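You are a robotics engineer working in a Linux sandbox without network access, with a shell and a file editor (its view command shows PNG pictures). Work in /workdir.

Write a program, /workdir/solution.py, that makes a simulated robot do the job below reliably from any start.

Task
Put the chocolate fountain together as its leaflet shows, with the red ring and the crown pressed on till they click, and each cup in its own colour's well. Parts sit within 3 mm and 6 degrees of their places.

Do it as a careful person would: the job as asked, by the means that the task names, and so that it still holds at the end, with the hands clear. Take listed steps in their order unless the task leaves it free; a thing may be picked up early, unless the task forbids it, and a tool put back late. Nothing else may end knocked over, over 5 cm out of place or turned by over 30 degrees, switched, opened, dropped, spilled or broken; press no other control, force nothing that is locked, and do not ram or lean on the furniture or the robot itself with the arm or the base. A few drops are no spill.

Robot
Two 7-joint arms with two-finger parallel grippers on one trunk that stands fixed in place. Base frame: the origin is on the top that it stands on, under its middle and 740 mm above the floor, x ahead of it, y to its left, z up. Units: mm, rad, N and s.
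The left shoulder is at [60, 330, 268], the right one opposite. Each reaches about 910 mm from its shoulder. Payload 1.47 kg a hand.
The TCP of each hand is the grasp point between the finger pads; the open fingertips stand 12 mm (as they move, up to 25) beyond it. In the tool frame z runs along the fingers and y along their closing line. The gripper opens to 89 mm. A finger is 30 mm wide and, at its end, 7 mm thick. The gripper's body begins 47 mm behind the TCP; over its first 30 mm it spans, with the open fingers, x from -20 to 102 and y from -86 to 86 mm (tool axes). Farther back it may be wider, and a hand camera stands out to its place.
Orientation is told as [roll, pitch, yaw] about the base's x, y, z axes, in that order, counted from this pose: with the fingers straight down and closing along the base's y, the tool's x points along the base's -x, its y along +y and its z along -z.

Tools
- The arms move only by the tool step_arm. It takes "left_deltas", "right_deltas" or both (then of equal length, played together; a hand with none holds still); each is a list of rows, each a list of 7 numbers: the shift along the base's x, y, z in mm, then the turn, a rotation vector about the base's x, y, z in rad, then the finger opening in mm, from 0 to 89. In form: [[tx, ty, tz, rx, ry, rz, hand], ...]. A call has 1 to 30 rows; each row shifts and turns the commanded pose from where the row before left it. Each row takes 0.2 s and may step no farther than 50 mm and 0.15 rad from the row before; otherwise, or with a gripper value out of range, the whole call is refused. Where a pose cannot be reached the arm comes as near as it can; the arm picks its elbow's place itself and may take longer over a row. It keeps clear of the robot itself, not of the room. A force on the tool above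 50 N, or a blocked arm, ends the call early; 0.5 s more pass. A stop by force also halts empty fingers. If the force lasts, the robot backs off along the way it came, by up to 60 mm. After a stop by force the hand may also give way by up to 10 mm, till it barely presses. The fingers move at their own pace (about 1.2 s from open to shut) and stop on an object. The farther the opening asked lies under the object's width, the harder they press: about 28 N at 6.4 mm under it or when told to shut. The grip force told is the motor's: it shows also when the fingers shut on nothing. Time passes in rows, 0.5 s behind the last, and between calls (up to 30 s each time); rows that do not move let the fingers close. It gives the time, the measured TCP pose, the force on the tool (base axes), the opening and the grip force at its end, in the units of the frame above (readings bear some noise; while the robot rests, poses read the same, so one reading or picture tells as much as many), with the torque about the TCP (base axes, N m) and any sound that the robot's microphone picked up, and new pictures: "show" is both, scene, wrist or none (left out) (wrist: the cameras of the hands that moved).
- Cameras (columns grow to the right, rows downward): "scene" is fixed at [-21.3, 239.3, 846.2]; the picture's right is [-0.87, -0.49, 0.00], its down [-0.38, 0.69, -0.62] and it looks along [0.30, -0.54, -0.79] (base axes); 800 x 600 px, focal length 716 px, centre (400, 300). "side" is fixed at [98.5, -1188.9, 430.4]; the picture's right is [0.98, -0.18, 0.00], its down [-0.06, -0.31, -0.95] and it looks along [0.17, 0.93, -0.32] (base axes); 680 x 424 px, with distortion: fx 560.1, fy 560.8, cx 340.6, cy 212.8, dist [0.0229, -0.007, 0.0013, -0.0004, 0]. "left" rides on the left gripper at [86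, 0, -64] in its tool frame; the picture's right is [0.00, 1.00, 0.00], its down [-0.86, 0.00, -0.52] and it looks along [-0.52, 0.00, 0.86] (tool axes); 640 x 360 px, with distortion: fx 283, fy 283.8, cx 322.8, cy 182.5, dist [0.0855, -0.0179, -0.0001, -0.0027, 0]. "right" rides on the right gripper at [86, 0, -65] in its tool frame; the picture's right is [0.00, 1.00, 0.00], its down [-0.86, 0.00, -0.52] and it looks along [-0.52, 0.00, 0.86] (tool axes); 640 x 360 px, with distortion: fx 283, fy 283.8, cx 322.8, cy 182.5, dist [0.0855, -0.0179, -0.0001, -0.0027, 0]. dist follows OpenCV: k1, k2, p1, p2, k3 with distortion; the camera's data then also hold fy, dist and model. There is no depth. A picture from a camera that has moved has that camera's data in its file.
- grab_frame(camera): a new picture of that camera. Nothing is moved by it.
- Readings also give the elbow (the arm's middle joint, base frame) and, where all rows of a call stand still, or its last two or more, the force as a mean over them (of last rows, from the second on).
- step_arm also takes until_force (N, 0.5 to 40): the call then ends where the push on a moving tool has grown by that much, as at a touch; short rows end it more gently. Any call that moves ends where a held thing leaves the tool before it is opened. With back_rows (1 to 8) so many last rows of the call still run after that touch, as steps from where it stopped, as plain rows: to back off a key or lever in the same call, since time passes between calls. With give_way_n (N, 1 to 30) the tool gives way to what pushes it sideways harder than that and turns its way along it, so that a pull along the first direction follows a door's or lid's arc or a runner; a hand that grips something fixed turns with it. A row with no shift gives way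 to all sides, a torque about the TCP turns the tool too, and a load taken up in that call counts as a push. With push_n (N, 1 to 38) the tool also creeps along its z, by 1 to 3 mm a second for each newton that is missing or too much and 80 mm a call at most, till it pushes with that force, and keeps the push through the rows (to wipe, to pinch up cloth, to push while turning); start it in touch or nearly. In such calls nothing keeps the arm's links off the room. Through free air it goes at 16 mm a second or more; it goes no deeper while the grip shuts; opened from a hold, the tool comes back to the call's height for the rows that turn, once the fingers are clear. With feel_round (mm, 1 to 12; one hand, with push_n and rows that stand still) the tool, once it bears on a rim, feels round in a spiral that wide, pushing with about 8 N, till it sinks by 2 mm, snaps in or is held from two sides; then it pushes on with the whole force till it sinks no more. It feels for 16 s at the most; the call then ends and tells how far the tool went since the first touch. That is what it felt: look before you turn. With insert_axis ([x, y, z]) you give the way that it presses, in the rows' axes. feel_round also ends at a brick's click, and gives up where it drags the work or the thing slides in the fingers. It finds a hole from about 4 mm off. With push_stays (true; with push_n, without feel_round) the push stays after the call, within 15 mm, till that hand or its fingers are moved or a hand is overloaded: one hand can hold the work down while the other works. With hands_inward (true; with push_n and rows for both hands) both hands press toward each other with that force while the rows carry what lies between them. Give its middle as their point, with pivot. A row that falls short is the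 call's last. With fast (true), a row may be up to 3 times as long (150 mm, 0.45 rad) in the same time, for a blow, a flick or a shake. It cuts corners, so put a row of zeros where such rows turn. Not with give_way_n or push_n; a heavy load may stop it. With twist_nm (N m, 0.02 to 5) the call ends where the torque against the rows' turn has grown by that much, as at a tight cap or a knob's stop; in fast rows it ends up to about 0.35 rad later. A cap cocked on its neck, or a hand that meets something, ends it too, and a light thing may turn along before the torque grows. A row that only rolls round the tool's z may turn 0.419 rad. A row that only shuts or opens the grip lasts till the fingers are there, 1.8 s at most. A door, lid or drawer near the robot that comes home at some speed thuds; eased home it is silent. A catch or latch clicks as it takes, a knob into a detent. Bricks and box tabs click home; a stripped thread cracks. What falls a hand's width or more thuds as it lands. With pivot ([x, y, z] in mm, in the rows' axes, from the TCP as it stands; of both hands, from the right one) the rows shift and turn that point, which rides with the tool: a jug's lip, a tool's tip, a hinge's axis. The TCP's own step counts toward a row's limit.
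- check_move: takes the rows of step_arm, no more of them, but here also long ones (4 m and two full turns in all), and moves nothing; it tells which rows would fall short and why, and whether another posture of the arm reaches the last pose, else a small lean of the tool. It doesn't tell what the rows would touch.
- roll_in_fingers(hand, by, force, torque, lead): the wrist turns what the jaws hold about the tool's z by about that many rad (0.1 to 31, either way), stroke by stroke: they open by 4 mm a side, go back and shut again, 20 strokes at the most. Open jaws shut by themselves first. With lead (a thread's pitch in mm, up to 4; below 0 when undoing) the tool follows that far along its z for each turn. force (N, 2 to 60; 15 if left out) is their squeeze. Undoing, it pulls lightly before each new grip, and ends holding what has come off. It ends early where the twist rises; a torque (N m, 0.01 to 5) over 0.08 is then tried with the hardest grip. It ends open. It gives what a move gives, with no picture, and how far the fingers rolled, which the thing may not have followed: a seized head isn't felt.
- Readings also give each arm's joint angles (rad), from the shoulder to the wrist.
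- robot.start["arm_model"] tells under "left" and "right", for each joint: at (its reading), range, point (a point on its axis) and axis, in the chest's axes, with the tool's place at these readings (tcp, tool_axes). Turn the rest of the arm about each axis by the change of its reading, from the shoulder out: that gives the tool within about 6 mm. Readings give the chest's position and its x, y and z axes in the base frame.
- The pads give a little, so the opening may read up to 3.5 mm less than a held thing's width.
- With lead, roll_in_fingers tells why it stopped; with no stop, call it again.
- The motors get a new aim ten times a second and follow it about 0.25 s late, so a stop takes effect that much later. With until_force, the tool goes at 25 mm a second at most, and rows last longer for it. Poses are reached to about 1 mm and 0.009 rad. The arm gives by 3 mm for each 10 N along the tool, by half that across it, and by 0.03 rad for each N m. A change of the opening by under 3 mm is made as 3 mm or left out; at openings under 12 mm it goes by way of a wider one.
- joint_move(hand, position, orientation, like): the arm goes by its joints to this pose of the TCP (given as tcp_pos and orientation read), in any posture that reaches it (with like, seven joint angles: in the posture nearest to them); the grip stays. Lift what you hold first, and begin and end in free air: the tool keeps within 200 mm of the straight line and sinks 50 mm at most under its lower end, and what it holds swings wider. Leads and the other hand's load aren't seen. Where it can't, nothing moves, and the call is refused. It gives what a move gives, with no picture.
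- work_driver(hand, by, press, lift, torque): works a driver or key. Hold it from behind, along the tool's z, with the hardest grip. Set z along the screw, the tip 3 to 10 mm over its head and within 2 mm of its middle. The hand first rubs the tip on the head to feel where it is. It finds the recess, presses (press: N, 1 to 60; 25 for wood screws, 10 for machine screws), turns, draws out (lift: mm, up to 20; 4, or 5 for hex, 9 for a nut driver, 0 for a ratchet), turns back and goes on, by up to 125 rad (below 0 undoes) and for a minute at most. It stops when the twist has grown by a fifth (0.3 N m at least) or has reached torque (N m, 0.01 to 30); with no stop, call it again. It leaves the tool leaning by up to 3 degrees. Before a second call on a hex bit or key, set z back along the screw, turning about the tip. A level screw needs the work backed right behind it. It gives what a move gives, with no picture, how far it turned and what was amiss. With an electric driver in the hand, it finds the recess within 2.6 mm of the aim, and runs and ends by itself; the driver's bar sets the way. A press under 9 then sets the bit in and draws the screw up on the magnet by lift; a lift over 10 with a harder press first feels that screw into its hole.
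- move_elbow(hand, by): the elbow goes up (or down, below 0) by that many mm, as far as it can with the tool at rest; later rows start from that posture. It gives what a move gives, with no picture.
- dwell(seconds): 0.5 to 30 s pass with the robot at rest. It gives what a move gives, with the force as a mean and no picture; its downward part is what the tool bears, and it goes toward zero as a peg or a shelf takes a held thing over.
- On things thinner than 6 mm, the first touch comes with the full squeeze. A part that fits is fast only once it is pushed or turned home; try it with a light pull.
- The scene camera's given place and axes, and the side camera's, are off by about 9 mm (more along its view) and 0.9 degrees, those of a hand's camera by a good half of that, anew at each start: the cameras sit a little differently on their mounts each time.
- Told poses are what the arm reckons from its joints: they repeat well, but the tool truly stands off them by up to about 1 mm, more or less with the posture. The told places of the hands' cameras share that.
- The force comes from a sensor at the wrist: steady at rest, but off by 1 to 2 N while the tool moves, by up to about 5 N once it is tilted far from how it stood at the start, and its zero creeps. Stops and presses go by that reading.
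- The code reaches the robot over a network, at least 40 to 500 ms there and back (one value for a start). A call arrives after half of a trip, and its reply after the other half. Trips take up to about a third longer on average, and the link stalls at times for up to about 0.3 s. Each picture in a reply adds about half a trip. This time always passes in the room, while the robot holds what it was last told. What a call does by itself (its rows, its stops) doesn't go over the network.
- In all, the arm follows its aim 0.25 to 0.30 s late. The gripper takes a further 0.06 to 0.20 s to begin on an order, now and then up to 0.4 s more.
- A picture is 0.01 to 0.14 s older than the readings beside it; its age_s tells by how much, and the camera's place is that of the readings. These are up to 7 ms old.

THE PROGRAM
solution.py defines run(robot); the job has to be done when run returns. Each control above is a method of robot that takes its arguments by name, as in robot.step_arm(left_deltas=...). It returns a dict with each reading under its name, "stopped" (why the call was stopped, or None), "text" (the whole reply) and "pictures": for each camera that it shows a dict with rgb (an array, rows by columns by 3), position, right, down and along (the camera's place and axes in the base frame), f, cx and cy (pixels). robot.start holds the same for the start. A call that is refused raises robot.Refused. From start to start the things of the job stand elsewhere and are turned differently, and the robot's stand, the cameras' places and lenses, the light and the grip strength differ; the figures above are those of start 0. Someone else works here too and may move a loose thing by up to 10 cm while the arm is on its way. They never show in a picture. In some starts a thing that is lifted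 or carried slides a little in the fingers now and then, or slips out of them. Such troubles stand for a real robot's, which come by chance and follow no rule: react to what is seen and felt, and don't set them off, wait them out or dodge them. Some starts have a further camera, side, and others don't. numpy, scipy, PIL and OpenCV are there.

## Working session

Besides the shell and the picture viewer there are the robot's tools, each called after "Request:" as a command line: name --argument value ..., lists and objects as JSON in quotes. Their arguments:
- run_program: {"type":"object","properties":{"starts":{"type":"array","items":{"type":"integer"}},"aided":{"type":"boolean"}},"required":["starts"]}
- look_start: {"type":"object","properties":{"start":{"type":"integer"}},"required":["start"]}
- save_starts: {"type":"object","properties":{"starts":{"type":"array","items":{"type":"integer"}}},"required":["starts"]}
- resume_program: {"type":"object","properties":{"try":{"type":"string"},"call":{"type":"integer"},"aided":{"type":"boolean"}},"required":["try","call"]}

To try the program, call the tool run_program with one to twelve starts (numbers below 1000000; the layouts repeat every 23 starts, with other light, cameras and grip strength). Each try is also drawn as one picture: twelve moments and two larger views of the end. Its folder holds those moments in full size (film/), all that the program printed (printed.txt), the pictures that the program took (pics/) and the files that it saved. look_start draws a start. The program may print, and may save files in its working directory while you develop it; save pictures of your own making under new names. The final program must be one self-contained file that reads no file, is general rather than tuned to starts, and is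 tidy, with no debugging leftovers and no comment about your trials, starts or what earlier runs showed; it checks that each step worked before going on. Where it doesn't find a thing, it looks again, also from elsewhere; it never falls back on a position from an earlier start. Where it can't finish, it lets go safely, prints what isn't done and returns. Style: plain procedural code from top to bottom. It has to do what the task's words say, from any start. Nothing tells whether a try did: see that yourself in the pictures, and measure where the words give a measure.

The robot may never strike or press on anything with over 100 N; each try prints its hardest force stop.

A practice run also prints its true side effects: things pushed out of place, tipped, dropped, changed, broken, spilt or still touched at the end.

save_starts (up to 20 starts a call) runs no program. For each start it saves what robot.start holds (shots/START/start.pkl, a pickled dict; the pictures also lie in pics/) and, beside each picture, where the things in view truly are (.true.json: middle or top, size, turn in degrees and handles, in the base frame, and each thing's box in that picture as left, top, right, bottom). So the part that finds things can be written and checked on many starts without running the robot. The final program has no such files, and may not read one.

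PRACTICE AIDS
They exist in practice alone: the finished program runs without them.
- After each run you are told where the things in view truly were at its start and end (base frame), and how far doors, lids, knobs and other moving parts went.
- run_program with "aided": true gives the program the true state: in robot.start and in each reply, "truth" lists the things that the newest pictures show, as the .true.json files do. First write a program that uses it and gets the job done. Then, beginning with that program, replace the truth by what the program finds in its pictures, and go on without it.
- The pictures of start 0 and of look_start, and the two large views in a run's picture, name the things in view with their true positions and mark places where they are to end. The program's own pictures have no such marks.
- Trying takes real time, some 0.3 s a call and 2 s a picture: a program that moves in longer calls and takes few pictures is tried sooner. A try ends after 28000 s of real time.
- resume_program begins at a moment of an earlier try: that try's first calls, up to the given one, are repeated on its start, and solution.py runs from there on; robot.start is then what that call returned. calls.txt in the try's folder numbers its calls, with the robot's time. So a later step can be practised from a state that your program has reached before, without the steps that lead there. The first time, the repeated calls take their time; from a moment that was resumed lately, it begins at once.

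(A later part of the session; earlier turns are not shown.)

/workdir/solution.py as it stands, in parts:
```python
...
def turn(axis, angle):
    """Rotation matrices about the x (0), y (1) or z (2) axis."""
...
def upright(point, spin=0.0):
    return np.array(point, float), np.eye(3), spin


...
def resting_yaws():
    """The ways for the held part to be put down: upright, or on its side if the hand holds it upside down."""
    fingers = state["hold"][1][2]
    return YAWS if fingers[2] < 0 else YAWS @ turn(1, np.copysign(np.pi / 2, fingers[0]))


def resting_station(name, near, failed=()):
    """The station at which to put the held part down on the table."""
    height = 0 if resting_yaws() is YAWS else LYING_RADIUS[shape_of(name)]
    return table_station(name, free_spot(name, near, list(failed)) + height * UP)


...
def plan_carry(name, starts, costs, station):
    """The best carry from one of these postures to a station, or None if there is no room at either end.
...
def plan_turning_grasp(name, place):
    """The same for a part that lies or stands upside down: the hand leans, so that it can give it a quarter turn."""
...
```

View /tmp/sheet.png

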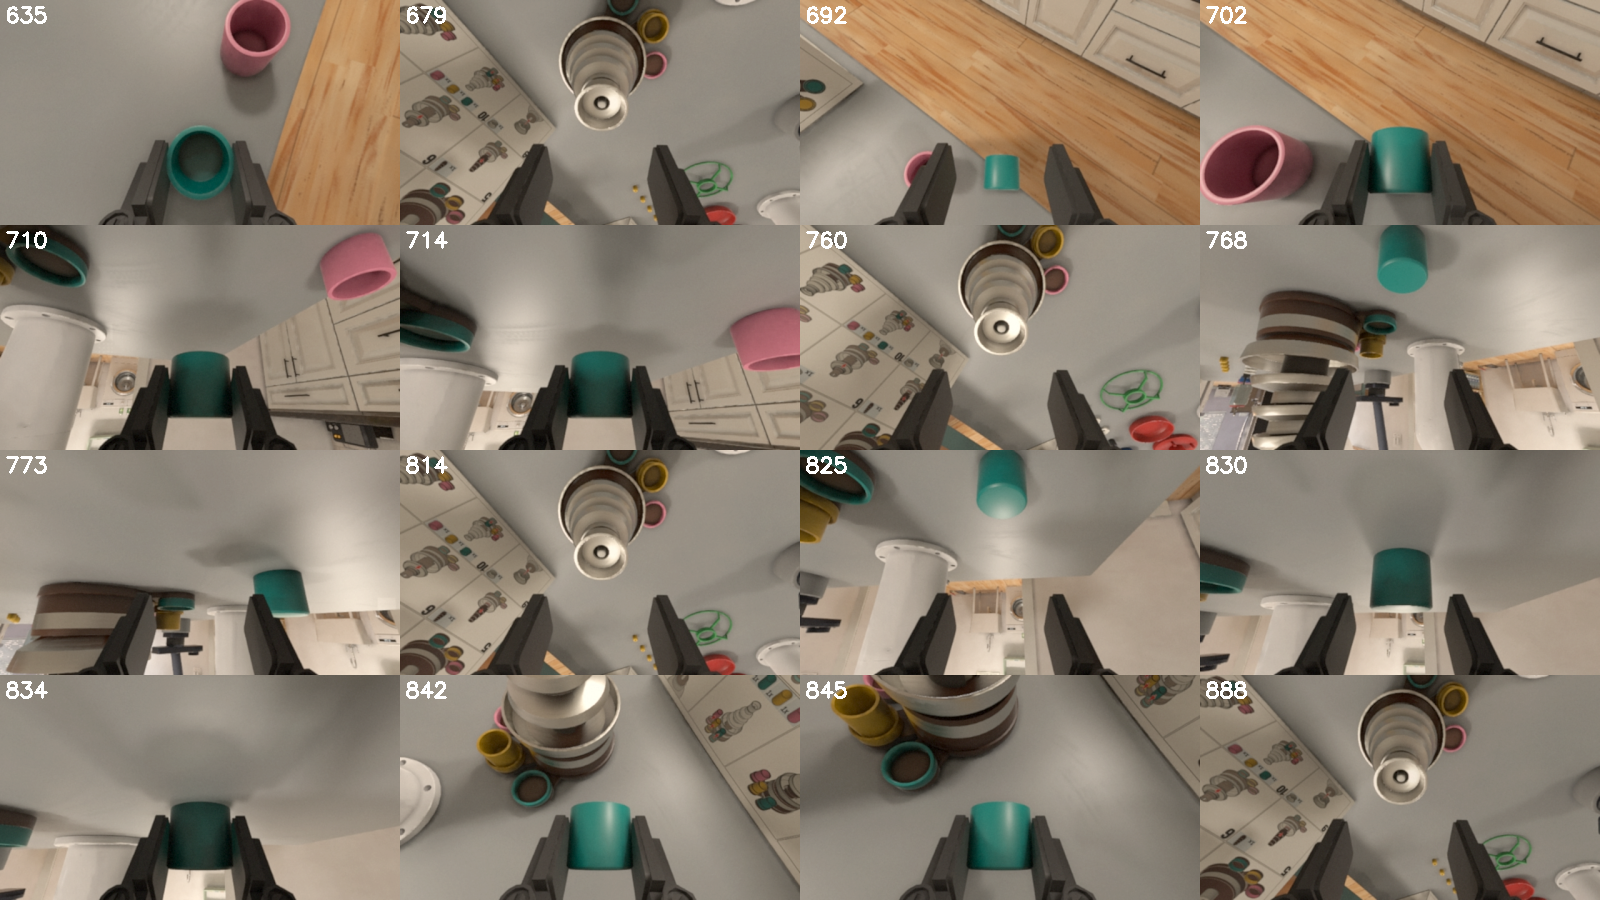

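```bash
cd /workdir
sed -n '/^def end_for_end/,/^def table_colour/p;/^def obstacles/,/^def withdraw_to/p;/^def survey/,/^def see_fountain/p' solution.py; grep -n "^YAWS" solution.py; cat > dev/t_dead.py <<'E'
import sys,time,numpy as np,importlib.util
s=importlib.util.spec_from_file_location('m',sys.argv[1]); m=importlib.util.module_from_spec(s); s.loader.exec_module(m); S=m.state
spin=np.radians(-179)
S.update(reading={"right_joint angles":[0.3,-0.3,0,2.1,0,1.3,0.5],"right_gripper_width":56},opening=56,leaflets=[(485,-430,220)],base=m.upright(np.array([307.,-313,0]),spin),
  wells=dict(zip(m.CUPS,m.WELL_ANGLES)),fitted=list(m.STACK)+['yellow cup'],loose={'pink cup':m.upright(np.array([323.,-611,0]))},shunned=np.zeros(len(m.YAWS)),
  ground=np.float32([[47,-176],[142,-504],[234,-608],[323,-611],[399,-544],[471,-129],[249,-140]]))
S['spare opening']=16; S['left arm']=np.array([[300.,430,380,50]])
n='teal cup'
for xy in ((293,-474),(230,-450),(380,-430),(400,-230),(230,-190)):
  row=[]
  for a in range(-20,340,45):
    S['shunned']=np.zeros(len(m.YAWS))
    axes=m.turn(2,np.radians(a+90))@m.turn(1,np.pi/2); place=(np.array([*xy,20.])-17*axes[:,2],axes,0.); S['loose'][n]=place
    p=m.plan_turning_grasp(n,place)
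    if p is None: row.append('NONE'); continue
    if m.resting_yaws() is m.YAWS: row.append('ok'); continue
    S['reading']['right_joint angles']=p[0]; st=m.resting_station(n,place[0]); m.shun_dead_ends(n,st)
    plan=m.plan_carry(n,p[0][None],np.zeros(1),st)
    if plan is None: row.append('NOCARRY'); continue
    place=(st[0],plan[2],0.); S['loose'][n]=place; p=m.plan_turning_grasp(n,place)
    row.append('relay>'+('NONE' if p is None else 'ok' if m.resting_yaws() is m.YAWS else 'AGAIN'))
  print(xy,row,flush=True)
E
time python3 dev/t_dead.py dev/final_v12.py
```

```text
def end_for_end(name, place):
    """The place of a part that takes the same room but points the other way."""
    origin, axes, spin = place
    return origin + height_of(name) * axes[:, 2], axes @ turn(1, np.pi), spin


def table_colour(views):
def obstacles(*leave_out):
    things = {**state["loose"], "base": state["base"]}
    return [POLE] + [cylinder for name, place in things.items() if name not in leave_out and place is not None
                     for cylinder in cylinders_of(name, place)]


def fountain_top():
    return max(top for _, _, _, top in cylinders_of("base", state["base"]))


def not_fitted():
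    return [name for name in STACK + CUPS if name not in state["fitted"]]


def withdraw_to(robot, goal, step=15):
def survey(robot):
    """Finds the base, the leaflet and the parts that are not yet fitted; returns its pictures if it found the base."""
    views = views_of_table(robot)
    if len(views) < 2:
        return []
    state["surveys"] += 1
    state["table colour"] = table_colour(views)
    base = state["base"]
    if base is None or rate(views, "base", base, 12)[0] < 0.5:
        base = find_base(views)
    note_sightings(views, "base", base, 16)
    calibrate()
    quality, base = rate(views, "base", base, 12)
    if quality < 0.5:
        return []
    state["base"] = base
    state["loose"] = find_parts(views, not_fitted(), cylinders_of("base", base) + [(*SHOULDER["right"][:2], 60, 0)])
    for name, place in state["loose"].items():
        note_sightings(views, name, place, 5)
    calibrate()
    if not state["wells"]:
        state["wells"] = match_wells(views, base)
        stands = [SHOULDER["right"], base[0]] + [place[0] for place in state["loose"].values()]
        state["ground"] = cv2.convexHull(np.float32(stands)[:, :2].copy())
        (x, y, _), _, _ = find_leaflet(views)[0]
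        state["leaflets"] = [(x - 5, y, LEAFLET[1] + 10), (x - 5, y + 1000, 400)]
    return views


def study_base(robot):
    """Measures the base's place from close by, which also settles the camera's calibration; returns the pictures."""
    views = views_of_fountain(robot)
    note_sightings(views, "base", state["base"], 8)
    calibrate()
    state["base"] = fit(views, "base", state["base"], span_for("base", state["base"], 8))[0]
    return views


def see_fountain(view):
902:YAWS = turn(2, np.radians(np.arange(0, 360, 10)))
(293, -474) ['NONE', 'NONE', 'ok', 'ok', 'ok', 'ok', 'ok', 'ok']
(230, -450) ['NONE', 'NONE', 'NONE', 'ok', 'ok', 'ok', 'ok', 'ok']
(380, -430) ['NONE', 'NONE', 'NONE', 'ok', 'ok', 'ok', 'NONE', 'ok']
(400, -230) ['ok', 'ok', 'NONE', 'NONE', 'NONE', 'NONE', 'NONE', 'ok']
(230, -190) ['ok', 'ok', 'NONE', 'NONE', 'NONE', 'NONE', 'ok', 'ok']
real	0m18.208s
user	0m17.556s
sys	0m0.567s
```

```bash
cd /workdir && cmp solution.py dev/final_v12.py && echo same && diff -rq src dev/src_v12; wc -l solution.py src/*.py; ls; ls runs 2>/dev/null | tail -15
```

```text
same
  1647 solution.py
   373 src/a_motion.py
   524 src/b_vision.py
   788 src/c_job.py
   141 src/d_exp.py
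  3473 total
dev
pics
runs
shots
solution.py
src
start0
045_start199
046_start199
047_start191
048_start200
048_start201
048_start202
048_start203
048_start204
048_start205
048_start206
048_start207
048_start208
048_start214
048_start237
048_start260
```

```bash
cd /workdir && cat src/c_job.py
```

```text
from b_vision import *  # DEV
from devlog import *  # DEV


# ---------------------------------------------------------------- looking

POLE = (-20, 0, 70, 900)
CAMERA = np.array([86, 0, -65])
# Places of the hand camera, 400 mm up, with the way that it faces; between them they show the whole table.
LOOKOUTS = [(220, -620, 90), (380, -620, 90), (300, -540, 60), (300, -300, 60), (380, -460, 150), (220, 100, 270),
            (300, 180, 270), (380, 100, 270), (300, -60, 300), (220, -460, 270), (380, -140, 0), (220, -220, 60)]
STACK = ["bowl", "ring", "auger", "tower", "large tier", "medium tier", "small tier", "crown"]
YAWS = turn(2, np.radians(np.arange(0, 360, 10)))


def look(robot):
    play(robot, rows_for(np.zeros(3), np.zeros(3), state["opening"], 1), show="wrist")
    reading = state["reading"]
    record(reading)  # DEV
    return make_view(reading["pictures"]["right"], *tool_pose(), reading["right_gripper_width"])


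def obstacles(*leave_out):
    things = {**state["loose"], "base": state["base"]}
    return [POLE] + [cylinder for name, place in things.items() if name not in leave_out and place is not None
                     for cylinder in cylinders_of(name, place)]


def fountain_top():
    return max(top for _, _, _, top in cylinders_of("base", state["base"]))


def not_fitted():
    return [name for name in STACK + CUPS if name not in state["fitted"]]


def withdraw_to(robot, goal, step=15):
    """Goes straight to a point; a stop that only tells of a changed load does not end the move."""
    return move_to(robot, goal, step=step) or move_to(robot, goal, step=5)


def rise(robot, height):
    return withdraw_to(robot, tool_pose()[0] + height * UP)


def rise_clear(robot, level=200):
    """Takes the hand straight up above everything that stands on the table."""
    if tool_pose()[0][2] < level - 10:
        rise(robot, level - tool_pose()[0][2])


def views_of_table(robot):
    """Pictures from all the look-outs, shifted anew each time; parts as tall as the tower may stand anywhere."""
    rise_clear(robot)
    set_opening(robot, 0)
    cylinders, views = obstacles() + [(250, -250, 900, 140)], []
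    aside, shift = np.radians([0, 15, -15, 30, -30]), 30 * min(state["surveys"], 1) * heading(2.4 * state["surveys"])
    for x, y, facing in LOOKOUTS:
        axes = turn(2, np.radians(facing) + aside) @ turn(1, 0.35) @ FINGERS_DOWN
        if go_to_any(robot, axes, shift + [x, y, 400] - axes @ CAMERA, 0, cylinders, 10 * np.abs(aside)):
            views.append(look(robot))
    return views


def views_of_fountain(robot):
    """Close pictures of the fountain from three sides."""
    rise_clear(robot)
    set_opening(robot, 60)
    views, points = [], np.tile(state["base"][0] + (fountain_top() + 85) * UP, (12, 1))
    for axes in np.split(YAWS @ FINGERS_DOWN, 3):
        if go_to_any(robot, axes, points, 60, obstacles(), np.abs(np.arange(12) - 5.5)):
            views.append(look(robot))
    return views


def survey(robot):
    """Finds the base, the leaflet and the parts that are not yet fitted; returns its pictures if it found the base."""
    views = views_of_table(robot)
    if len(views) < 2:
        return []
    state["surveys"] += 1
    state["table colour"] = table_colour(views)
    base = state["base"]
    if base is None or rate(views, "base", base, 12)[0] < 0.5:
        base = find_base(views)
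    note_sightings(views, "base", base, 16)
    calibrate()
    quality, base = rate(views, "base", base, 12)
    if quality < 0.5:
        return []
    state["base"] = base
    state["loose"] = find_parts(views, not_fitted(), cylinders_of("base", base) + [(*SHOULDER["right"][:2], 60, 0)])
    for name, place in state["loose"].items():
        note_sightings(views, name, place, 5)
    calibrate()
    if not state["wells"]:
        state["wells"] = match_wells(views, base)
        stands = [SHOULDER["right"], base[0]] + [place[0] for place in state["loose"].values()]
        state["ground"] = cv2.convexHull(np.float32(stands)[:, :2].copy())
        (x, y, _), _, _ = find_leaflet(views)[0]
        state["leaflets"] = [(x - 5, y, LEAFLET[1] + 10), (x - 5, y + 1000, 400)]
    note("survey", len(views), quality, base[0], base[2], state["leaflets"][0], mount())  # DEV
    note("      ", *[f"{n[:2]} {p[0][0]:.0f},{p[0][1]:.0f} {max(q for q, r, m in state['rated'] if m == n):.2f}{'' if is_upright(p) else ' LYING' if is_lying(p) else ' INVERTED'}" for n, p in state["loose"].items()])  # DEV
    return views


def study_base(robot):
    """Measures the base's place from close by, which also settles the camera's calibration; returns the pictures."""
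    views = views_of_fountain(robot)
    note_sightings(views, "base", state["base"], 8)
    calibrate()
    state["base"] = fit(views, "base", state["base"], span_for("base", state["base"], 8))[0]
    note("study", len(views), state["base"][0], state["base"][2], mount())  # DEV
    return views


def see_fountain(view):
    """Brings the fountain's place up to date; tells whether it shows near where it was, or is hidden there."""
    if len(expected_edges(view, "base", state["base"])[0]) < 80:
        return True
    place, share = fit_sparingly(view, "base", state["base"], [[2, 2, 0, 0, 0, 0.015], [8, 8, 0, 0, 0, 0.05]])
    note("   fountain", share, place[0] - state["base"][0], place[2] - state["base"][2])  # DEV
    if share > 0.4:
        state["base"] = place
    return share > 0.4


def is_seated(views, name):
    """Whether the pictures show a part on its seat; one that stands too high or upside down is noted as loose."""
    seat = state["base"][0] + seat_of(name, state["base"][2])
    place, shares = fit(views, name, upright(seat), [1.5, 1.5, 25, 0, 0, np.pi * (name == "auger")])
    quality, over = quality_of(views, name, place, shares), place[0][2] - seat[2]
    note("   seated", quality, place[0] - seat)  # DEV
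    place = pointed_rightly(views, name, place)
    if quality > 0.52 and over > (4 if is_upright(place) else -6):
        state["loose"][name] = place
    return quality > 0.4 and -6 < over <= 4 and is_upright(place)


# ---------------------------------------------------------------- holding and carrying

# The width between the pads, and the height of the fingertips over the part's foot.
GRASP = {"base": (34, 55), "bowl": (42, 6), "ring": (44, 1.5), "auger": (25.6, 55), "tower": (40.7, 88),
         "large tier": (54.5, 17), "medium tier": (48.5, 16.5), "small tier": (43, 16.5), "crown": (49.5, 6),
         "cup": (40, 13)}
# How far a part may be from its place in the fingers: if it has stayed, slid down, or slid and tipped.
SLIDES = [[1, 1, 0, 0, 0, 0.1], [1.5, 1.5, 12, 0, 0, 0.4], [6, 2, 12, 0.05, 0.25, 0.4]]
CARRY_HEIGHTS = np.arange(50, 330, 15)


def width_of(name):
    return GRASP[shape_of(name)][0]


def opening_to_let_go(name):
    """The auger gets more room, so that the pads cannot hook under its flights; a cup less, as the bowl is near."""
    return width_of(name) + {"auger": 26, "cup": 6}.get(shape_of(name), 8)


def hold_for(name, lean):
    """The place of a part in the tool's frame when the hand takes it at this lean."""
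    width, tips = GRASP[shape_of(name)]
    axes = (turn(1, lean) @ FINGERS_DOWN).T
    return tip_reach(width) * UP - (tips + 15 * abs(np.sin(lean))) * axes[:, 2], axes, 0.0


def tool_for(point, yaw):
    """The tool's pose that brings the held part's foot upright to this point."""
    axes = yaw @ state["hold"][1].T
    return point - axes @ state["hold"][0], axes


def held_place():
    tcp, axes = tool_pose()
    return tcp + axes @ state["hold"][0], axes @ state["hold"][1], state["hold"][2]


def gripping():
    """Whether anything at all is squeezed between the fingers."""
    reading = state["reading"]
    return reading["right_finger_force"] > 5 and reading["right_gripper_width"] > state["opening"] + 1


def holding(name):
    return abs(state["reading"]["right_gripper_width"] + 1.5 - width_of(name)) < 4


def see_held(view, name, spans):
    """Brings the held part's place in the fingers up to date; tells whether it shows there."""
    spans = np.array(spans) * [shows_top(view, name, held_place()), 1, 1, 1, 1, name == "auger"]
    (origin, part_axes, spin), share = fit_sparingly(view, name, held_place(), spans)
    tcp, axes = tool_pose()
    note("   held", share, (origin - held_place()[0]) @ part_axes, (held_place()[1].T @ part_axes)[0, 2], state["reading"]["right_gripper_width"])  # DEV
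    if share > 0.35:
        state["hold"] = (origin - tcp) @ axes, axes.T @ part_axes, spin
    return share > 0.35


def behind_load(view, name):
    """The view with what the held part covers marked as hidden."""
    origin, axes, _ = held_place()
    rims = [(r + 3) * heading(np.arange(0, 6.2, 0.2)) + z * UP for r, z in SECTION[shape_of(name)]]
    return dict(view, load=origin + np.vstack(rims) @ axes.T)


def load_balls(name):
    """Balls round the held part, in the tool's frame."""
    balls = [(*((r - 6) * heading(angle) + z * UP), 7) for r, z in SECTION[shape_of(name)] if r > 10
             for angle in np.arange(0, 6.2, 0.78)]
    return carried(np.array(balls), *state["hold"][:2])


def table_station(name, point):
    """A part's place on the table, the least and greatest height over it, the opening, and what is in the way."""
    hover = max(height_of(name) - GRASP[shape_of(name)][1] + 50, 100)
    return point, 0, hover, width_of(name) + state["spare opening"], obstacles(name)


def free_spot(name, near, failed):
    """A point with room for this part and the hand, well inside the stretch of table on which parts were seen."""
    points = np.array([(x, y, 0) for x in range(130, 450, 10) for y in range(-650, 150, 10)], float)
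    inset = np.array([cv2.pointPolygonTest(state["ground"], (x, y), True) for x, y, _ in points])
    room = gap_to_room(np.c_[points, 0 * points[:, 0]][:, None], obstacles(name) + failed)
    room -= max(SECTION[shape_of(name)])[0]
    from_column = np.linalg.norm((points - SHOULDER["right"])[:, :2], axis=1)
    merit = np.minimum(room, 80) + 0.5 * np.minimum(from_column, 280) + 0.4 * np.minimum(inset, 80)
    merit -= 0.1 * np.linalg.norm(points - near, axis=1) + 300 * (room < 10) + 1000 * (inset < -10)
    return points[np.argmax(merit)]


def seat_station(name):
    """The same for a part's seat. Where the palm would meet the fountain's top, the part is let go that much higher."""
    seat, opening = state["base"][0] + seat_of(name, state["base"][2]), opening_to_let_go(name)
    if name in CUPS:
        return seat, 0, 90, opening, [c for c in obstacles(name) if np.hypot(*(seat[:2] - c[:2])) > 5]
    origin, axes, _ = state["hold"]
    palm = (np.array([[-20, 0, -47], [20, 0, -47]]) - origin) @ axes[:, 2]
    top = fountain_top() - seat[2]
    return seat, max(top + 3 - palm.min(), 0), top + 40, opening, obstacles(name, "base")


def resting_yaws():
    """The ways for the held part to be put down: upright, or on its side if the hand holds it upside down."""
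    fingers = state["hold"][1][2]
    return YAWS if fingers[2] < 0 else YAWS @ turn(1, np.copysign(np.pi / 2, fingers[0]))


def resting_station(name, near, failed=()):
    """The station at which to put the held part down on the table."""
    height = 0 if resting_yaws() is YAWS else LYING_RADIUS[shape_of(name)]
    return table_station(name, free_spot(name, near, list(failed)) + height * UP)


def plan_station(point, low, high, opening, cylinders, yaws=None):
    """Ways to move the hold up and down at a station: postures at the top, with their yaws, clearances and costs."""
    yaws = resting_yaws() if yaws is None else yaws
    tcp, axes = tool_for(point, yaws)
    lines = tcp[:, None] + np.linspace(low, high, 4)[:, None] * UP
    q, index, gap, cost = free_postures(axes, lines, opening, cylinders, state["shunned"])
    return q, yaws[index], gap, cost


def shun(yaw):
    """Makes the planner avoid this yaw and those near it."""
    state["shunned"] = state["shunned"] + 12 * (YAWS[:, :, 1] @ yaw[:, 1] > 0.8)


def carry_path(name, start, end):
    """Postures and tool poses that take a part upright and low between two postures, over bare table for choice."""
    cylinders, load, along = obstacles(name), load_balls(name), np.linspace(0, 1, 21)
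    q = np.linspace(start, end, len(along))
    origins, frames = link_frames(q)
    column = SHOULDER["right"] * [1, 1, 0]
    x, y, z = (origins[:, 7] + frames[:, 7] @ state["hold"][0] - column).T
    turned = frames[:, 7] @ state["hold"][1]
    if turned[[0, -1], 2, 2].min() < 0.7:
        return None
    yaw = np.unwrap(np.arctan2(turned[:, 1, 0] - turned[:, 0, 1], turned[:, 0, 0] + turned[:, 1, 1]))
    radius, bearing, yaw = (v[0] + along * (v[-1] - v[0]) for v in (np.hypot(x, y), np.arctan2(y, x), yaw))
    ways = []
    for bulge in (0, 50, -50, 100, -100, 150):
        points = column + (radius + bulge * np.sin(np.pi * along))[:, None] * heading(bearing)
        tcp, axes = tool_for(points, turn(2, yaw))
        raised = tcp[:, None] + CARRY_HEIGHTS[:, None] * UP
        gaps = hand_clearance(raised, axes[:, None], width_of(name), cylinders, load)
        needed = np.maximum(((gaps < 15) * (CARRY_HEIGHTS + 15)).max(1), np.where(along < 1, CARRY_HEIGHTS[0], z[-1]))
        heights = (needed - 600 * np.maximum(np.abs(along[:, None] - along) - along[1], 0)).max(1)
        over_things = gap_to_room(carried(load, tcp, axes), cylinders) < 8
        if heights.max() <= CARRY_HEIGHTS[-1]:
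            risk = np.linalg.norm(np.diff(points, axis=0), axis=1) @ (50 + heights + 150 * over_things)[1:]
            ways.append((risk, tcp + heights[:, None] * UP, axes))
    for _, tcp, axes in sorted(ways, key=first):
        path, reached = follow(q, tcp, axes)
        smooth = reached.all() and np.abs(np.diff(path, axis=0)).max() < 0.4
        if smooth and arm_clearance(path, width_of(name), cylinders, load).min() > 0:
            return path, tcp, axes
    return None


def plan_carry(name, starts, costs, station):
    """The best carry from one of these postures to a station, or None if there is no room at either end.

    Returns the index of its start, its last posture with that one's yaw and clearance, and its upright path if any."""
    ends, yaws, gaps, end_costs = plan_station(*station)
    cost = joint_distance(starts[:, None], ends) + costs[:, None] + end_costs
    fallback = None
    for _ in range(8 if cost.size else 0):
        i, j = np.unravel_index(np.argmin(cost), cost.shape)
        plan = i, ends[j], yaws[j], gaps[j], carry_path(name, starts[i], ends[j])
        if plan[4] is not None:
            return plan
        fallback = fallback or plan
        cost += 20 * np.outer(joint_distance(starts, starts[i]) < 2.5, joint_distance(ends, ends[j]) < 2.5)
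    return fallback


def plan_grasp(name, point):
    """Chooses a hold that leaves room to take, carry and fit a part; returns the posture and yaw over it, or None."""
    leans = (0.7, 0.5, 0.85, -0.7, -0.5, -0.85, 0.3, 0) if name in CUPS else (0, 0.2, -0.2, 0.35, -0.35)
< truncated lines 320-438 >
...un(yaw)
        return False
    state["loose"].pop(name, None)
    place = go_down_to(robot, name, place, yaw)
    if place is not None:
        set_opening(robot, width_of(name) - 9)
        if holding(name):
            turned = place[1].T @ yaw
            state["hold"] = (*state["hold"][:2], place[2] - np.arctan2(turned[1, 0], turned[0, 0]))
            see_held(look(robot), name, [[3, 2, 0, 0, 0, 0.3]])
            return True
        note("   no grip", state["reading"]["right_gripper_width"])  # DEV
        set_opening(robot, opening)
    rise(robot, point[2] + hover - held_place()[0][2])
    return False


# ---------------------------------------------------------------- fitting a part

# The parts that click, each with the opening that sets the fingertips on its rim.
CLICKING = {"ring": 28, "crown": 38}


def force():
    return np.array(state["reading"]["right_force"], float) - state["free force"]


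def note_free_force():
    state["free force"] = np.array(state["reading"]["right_force"], float)


def clicked():
    return "snap" in state["heard"]


def lower(robot, point, yaw):
    """Lowers the held part's foot to the point, or till it touches something; tells whether it touched."""
    height = held_place()[0][2] - point[2]
    for over in np.linspace(height, 0, int(abs(height) / 30) + 2)[1:]:
        if not move_to(robot, *tool_for(point + over * UP, yaw), step=2, until_force=5):
            return True
    return False


def press(robot, limit, depth, keep_place=0.0):
    """Presses down in small steps and gives way sideways, till a click, the force limit or the depth; eases off."""
    start, lost = tool_pose()[0], 0
    for _ in range(int(0.7 * limit + depth)):
        back, push = start - tool_pose()[0], force()[2]
        if clicked() or push > limit or back[2] > depth:
            break
        aside = np.clip(0.1 * force()[:2] + keep_place * back[:2], -1, 1)
        ran = play(robot, rows_for(np.r_[aside, -1.2 - 0.3 * lost], np.zeros(3), state["opening"], 2))
        lost = 0 if ran else max(push - force()[2], 0)
        trace.append(force().round().astype(int).tolist())  # DEV
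    note("   pressed", tool_pose()[0] - start, state["heard"], len(trace), trace[-4:], state["reading"]["right_gripper_width"]); trace.clear()  # DEV
    for _ in range(3):
        if force()[2] > 3:
            play(robot, rows_for(0.3 * force()[2] * UP, np.zeros(3), state["opening"], 2))


def feel_for_hole(robot):
    rows = [[0, 0, 0, 0, 0, 0, float(state["opening"])]] * 5
    play(robot, rows, push_n=10, feel_round=4, insert_axis=[0, 0, -1])
    note("   felt", held_place()[0])  # DEV


def work_home(robot, name, seat, low, yaw):
    """Lowers the held part onto its seat, and feels for the way where it catches; tells whether it got there."""
    aim = seat + (low if low > 0 else -5) * UP
    twists = [0.22, 0.22, -0.66, -0.22] if name == "auger" else []
    for remedy in twists + ["press", "press", "feel"] + twists + ["press", None]:
        touched = lower(robot, aim, yaw)
        over = held_place()[0][2] - seat[2] - low
        note("   lowered", touched, held_place()[0] - seat, state["heard"])  # DEV
        if not holding(name):
            return False
        if not touched:
            return over < 5
        if over < 3 or clicked():
            if low == 0:
                press(robot, 25 if name in CLICKING else 7, 3)  # DEV
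                # FINAL press(robot, 25 if name in CLICKING else 7, 3)
            return True
        if remedy == "press":
            press(robot, 10, 3)
            aim[:2] = held_place()[0][:2]
        elif remedy == "feel":
            feel_for_hole(robot)
            aim[:2] = held_place()[0][:2]
        elif remedy:
            rise(robot, 3)
            yaw = turn(2, remedy) @ yaw
            move_to(robot, *tool_for(held_place()[0], yaw))
    return False


def centre_on_pin(robot):
    """Turns the seated auger to both ends of its play on the hex pin, and leaves it halfway between them."""
    rise(robot, 1)
    pivot, ends = (held_place()[0] - tool_pose()[0]).tolist(), []
    for way in (1, -1):
        play(robot, [[0, 0, 0, 0, 0, 0.016 * way, float(state["opening"])]] * 30, twist_nm=0.06, pivot=pivot)
        ends.append(tool_pose()[1])
    back = Rotation.from_matrix(ends[0] @ ends[1].T).as_rotvec()[2] / 2
    note("   play", np.degrees(2 * back))  # DEV
    play(robot, [[0, 0, 0, 0, 0, float(back / 15), float(state["opening"])]] * 15, pivot=pivot)


def press_till_click(robot, name):
    """Presses on a seated part's upper rim with the fingertips, each time from another side, till it clicks."""
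    opening = CLICKING[name]
    for _ in range(4):
        if clicked():
            break
        point = state["base"][0] + (SEAT[name] + height_of(name)) * UP
        state["hold"] = tip_reach(opening) * UP, FINGERS_DOWN, 0.0
        rise(robot, point[2] + 30 - held_place()[0][2])
        set_opening(robot, opening)
        postures_over, yaws, _, costs = plan_station(point, 0, 30, opening, obstacles("base"))
        if not len(costs):
            break
        best = np.argmin(costs + 3 * joint_distance(postures_over, joints()))
        shun(yaws[best])
        if joint_distance(postures_over[best], joints()) > 0.5 and not travel(robot, postures_over[best], obstacles()):
            continue
        settle_at(robot, *tool_for(point + 30 * UP, yaws[best]))
        see_fountain(look(robot))
        point[:2] = state["base"][0][:2]
        settle_at(robot, *tool_for(point + 14 * UP, yaws[best]))
        note_free_force()
        lower(robot, point - 3 * UP, yaws[best])
        press(robot, 42, held_place()[0][2] - point[2] + 6, keep_place=0.6)
        if gripping():
            let_go(robot, name)


def insert(robot, name):
    """Takes the held part to its seat; tells whether it got there. If not, the hand is clear of the fountain."""
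    yaw = carry(robot, name, seat_station(name))
    if yaw is None:
        return False
    note_free_force()
    for nearer in (50, 60) if name in CUPS else (28, 30):
        view = look(robot)
        if not (holding(name) and see_held(view, name, SLIDES) and see_fountain(behind_load(view, name))):
            break
        seat, low, high, _, _ = seat_station(name)
        settle_at(robot, *tool_for(seat + (high - nearer) * UP, yaw), step=3, until_force=6)
    else:
        state["heard"] = ""
        if work_home(robot, name, seat, low, yaw):
            return True
    seat, _, high, _, _ = seat_station(name)
    rise(robot, seat[2] + high - held_place()[0][2])
    shun(yaw)
    return False


def let_go(robot, name):
    """Opens the fingers and lifts them clear of the part."""
    set_opening(robot, opening_to_let_go(name))
    rise(robot, max(height_of(name) - GRASP[shape_of(name)][1] + 30, 80))


def leave_well(robot, name):
    """Draws the fingers off a seated cup along their length and lifts them nearly shut.

    Lifted open, they could catch under the bowl's rim and prise the ring out of its click."""
    tcp, axes = tool_pose()
    set_opening(robot, opening_to_let_go(name))
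    withdraw_to(robot, tcp + 30 * axes[:, 2] / axes[2, 2], step=5)
    note("   drawn", tool_pose()[0] - tcp - 30 * axes[:, 2] / axes[2, 2], force())  # DEV
    if tool_pose()[0][2] > tcp[2] + 25:
        set_opening(robot, 14)
    withdraw_to(robot, tcp + 80 * UP)
    set_opening(robot, opening_to_let_go(name))


def set_down_here(robot):
    """Lowers whatever is in the fingers till it rests on something, and lets it go."""
    if gripping():
        move_to(robot, tool_pose()[0] * [1, 1, 0] + 25 * UP, step=4, until_force=5)
        set_opening(robot, min(state["reading"]["right_gripper_width"] + 10, 89))
        rise(robot, 100)


def put_down(robot, name):
    """Puts the held part on a free spot of the table; failing that, sets it down where it is."""
    failed = []
    while gripping() and len(failed) < 4:
        station = resting_station(name, held_place()[0], failed)
        point, yaw = station[0], carry(robot, name, station)
        if yaw is not None and gripping():
            for height in (40, 15):
                see_held(look(robot), name, SLIDES)
                settle_at(robot, *tool_for(point + height * UP, yaw), step=3, until_force=6)
            if lower(robot, point - 10 * UP, yaw):
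                note("   put down", held_place()[0])  # DEV
                let_go(robot, name)
                return
            note("   no touch", held_place()[0])  # DEV
            rise(robot, 70)
        failed.append((*point[:2], 10, 0))
    set_down_here(robot)


def fit_part(robot, name):
    """Takes a part and puts it on its seat; tells whether it is seen there. One that isn't upright is only turned."""
    place = state["loose"][name]
    if not grasp(robot, name, place):
        print(f"The {name} was not taken; trying again")
        return False
    state["shunned"] = np.zeros(len(YAWS))
    if not is_upright(place):
        print(f"The {name} is not upright; turning it")
        rise(robot, 100)
        put_down(robot, name)
        return False
    if not any(holding(name) and insert(robot, name) for _ in range(2)):
        print(f"The {name} did not go in; putting it down" if gripping() else f"The {name} left the fingers")
        put_down(robot, name)
        return False
    if name == "auger":
        centre_on_pin(robot)
    if name in CUPS:
        leave_well(robot, name)
    else:
        let_go(robot, name)
    return is_seated([look(robot)], name)


# ---------------------------------------------------------------- the job

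# How far from the middle of the arm's column the wells and the fountain's axis should be.
WELL_ROOM, BOWL_ROOM = 155, 156


def distances_from_column(origin, spin):
    wells = origin[..., None, :] + WELL_RADIUS * heading(np.asarray(spin)[..., None] + WELL_ANGLES)
    return wells, np.linalg.norm((wells - SHOULDER["right"])[..., :2], axis=-1)


def roomier_stand():
    """A small shift and turn of the base that leaves room by the arm's column for the bowl and for the hand."""
    origin, _, spin = state["base"]
    shifts = np.arange(-44, 45, 2)
    x, y, turned = (a.ravel() for a in np.meshgrid(shifts, shifts, np.linspace(-0.44, 0.44, 23)))
    middles = origin + np.stack([x, y, 0 * x], 1)
    wells, distances = distances_from_column(middles, spin + turned)
    bulk_moved = np.linalg.norm(middles - origin + 27 * (heading(spin + turned) - heading(spin)), axis=1)
    cost = (np.maximum(WELL_ROOM - distances, 0) ** 2).sum(1) + np.hypot(x, y) + 40 * np.abs(turned)
    cost += 10 * np.maximum(BOWL_ROOM - np.linalg.norm((middles - SHOULDER["right"])[:, :2], axis=1), 0) ** 2
    cost += 1e6 * (np.maximum(np.hypot(x, y), bulk_moved) > 44)
    for cx, cy, radius, _ in obstacles("base"):
        gap = np.minimum(np.hypot(middles[:, 0] - cx, middles[:, 1] - cy) - 66,
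                         np.hypot(wells[..., 0] - cx, wells[..., 1] - cy).min(1) - 24) - radius
        cost += 0.5 * np.maximum(35 - gap, 0) ** 2 + 1e6 * (gap < 8)
    best, staying = np.argmin(cost), np.argmin(np.hypot(x, y) + np.abs(turned))
    note("stand", distances[staying], distances[best], x[best], y[best], turned[best])  # DEV
    return (middles[best], turned[best]) if cost[best] < cost[staying] - 60 else None


def make_room(robot):
    """Slides the base a little by its boss, with half its weight taken, if it is too near the arm's column."""
    state["spare opening"] = 16
    for _ in range(3):
        stand = roomier_stand()
        if stand is None:
            return
        if grasp(robot, "base", state["base"]):
            break
        survey(robot)
        study_base(robot)
    else:
        return
    note_free_force()
    axes = tool_pose()[1]
    play(robot, rows_for(2.4 * UP, np.zeros(3), state["opening"], 2))
    play(robot, rows_for(stand[0] - held_place()[0] * [1, 1, 0], stand[1] * UP, state["opening"], 2), until_force=15)
    note("   slid", force(), state["reading"]["stopped"])  # DEV
    play(robot, rows_for(np.clip([0.15, 0.15, 0.3] * force(), -4, 4), np.zeros(3), state["opening"], 2))
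    set_opening(robot, 50)
    turned = Rotation.from_matrix(tool_pose()[1] @ axes.T).as_rotvec()[2]
    state["base"] = upright(held_place()[0] * [1, 1, 0], state["base"][2] + turned)
    state["surveys"] += 1
    study_base(robot)


def cups_in_turn():
    """The cups, those first whose wells leave the hand least room."""
    distances = distances_from_column(state["base"][0], state["base"][2])[1] - [0, 20, 0]
    return sorted(CUPS, key=lambda cup: np.interp(state["wells"][cup], WELL_ANGLES, distances))


def do_step(robot, name):
    """Fits one part, and looks for it anew whenever it is not where it should be; tells whether it is home."""
    state["shunned"], state["heard"], state["spare opening"] = np.zeros(len(YAWS)), "", 16
    for _ in range(13):
        if name in state["loose"]:
            seated = fit_part(robot, name)
        else:
            stand = state["base"][0]
            survey(robot)
            views = study_base(robot)
            if "bowl" in state["loose"] and np.linalg.norm(state["base"][0] - stand) > 15:
                print("The base has been moved")
                make_room(robot)
            seated = name not in state["loose"] and is_seated(views, name)
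        if seated:
            state["fitted"].append(name)
            if name in CLICKING:
                press_till_click(robot, name)
                rise(robot, 60)
                if not clicked():
                    print(f"Not done: the {name} was not heard to click")
            return True
    return False


def assemble(robot):
    park_left_arm(robot)
    if not any(survey(robot) for _ in range(3)):
        print("The fountain's base was not found")
        return
    study_base(robot)
    make_room(robot)
    for name in STACK:
        if not do_step(robot, name):
            return
    placed = [cup for cup in cups_in_turn() if do_step(robot, cup)]
    views = study_base(robot)
    for cup in placed:
        if not is_seated(views, cup):
            state["fitted"].remove(cup)
            do_step(robot, cup)


def run(robot):
    state.update(reading=robot.start, opening=89, heard="", leaflets=[(430, -150, 800)], mount=np.zeros(6),
                 sightings=[], surveys=0, base=None, wells={}, loose={}, fitted=[], shunned=np.zeros(len(YAWS)))
    try:
        (slid_experiment if 4000 <= START < 5000 else assemble if START >= 5000 else lying_experiment if START >= 3000 else cup_experiment if START >= 2000 else experiment if START >= 1000 else assemble)(robot)  # DEV
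        # FINAL assemble(robot)
    except robot.Refused as refusal:
        print("A move was refused:", refusal)
        set_down_here(robot)
    finally:  # DEV
        dump()  # DEV
    rise_clear(robot, 340)
    print("Not done: " + ", ".join(not_fitted()) if not_fitted() else "All parts are seen in their places")
```

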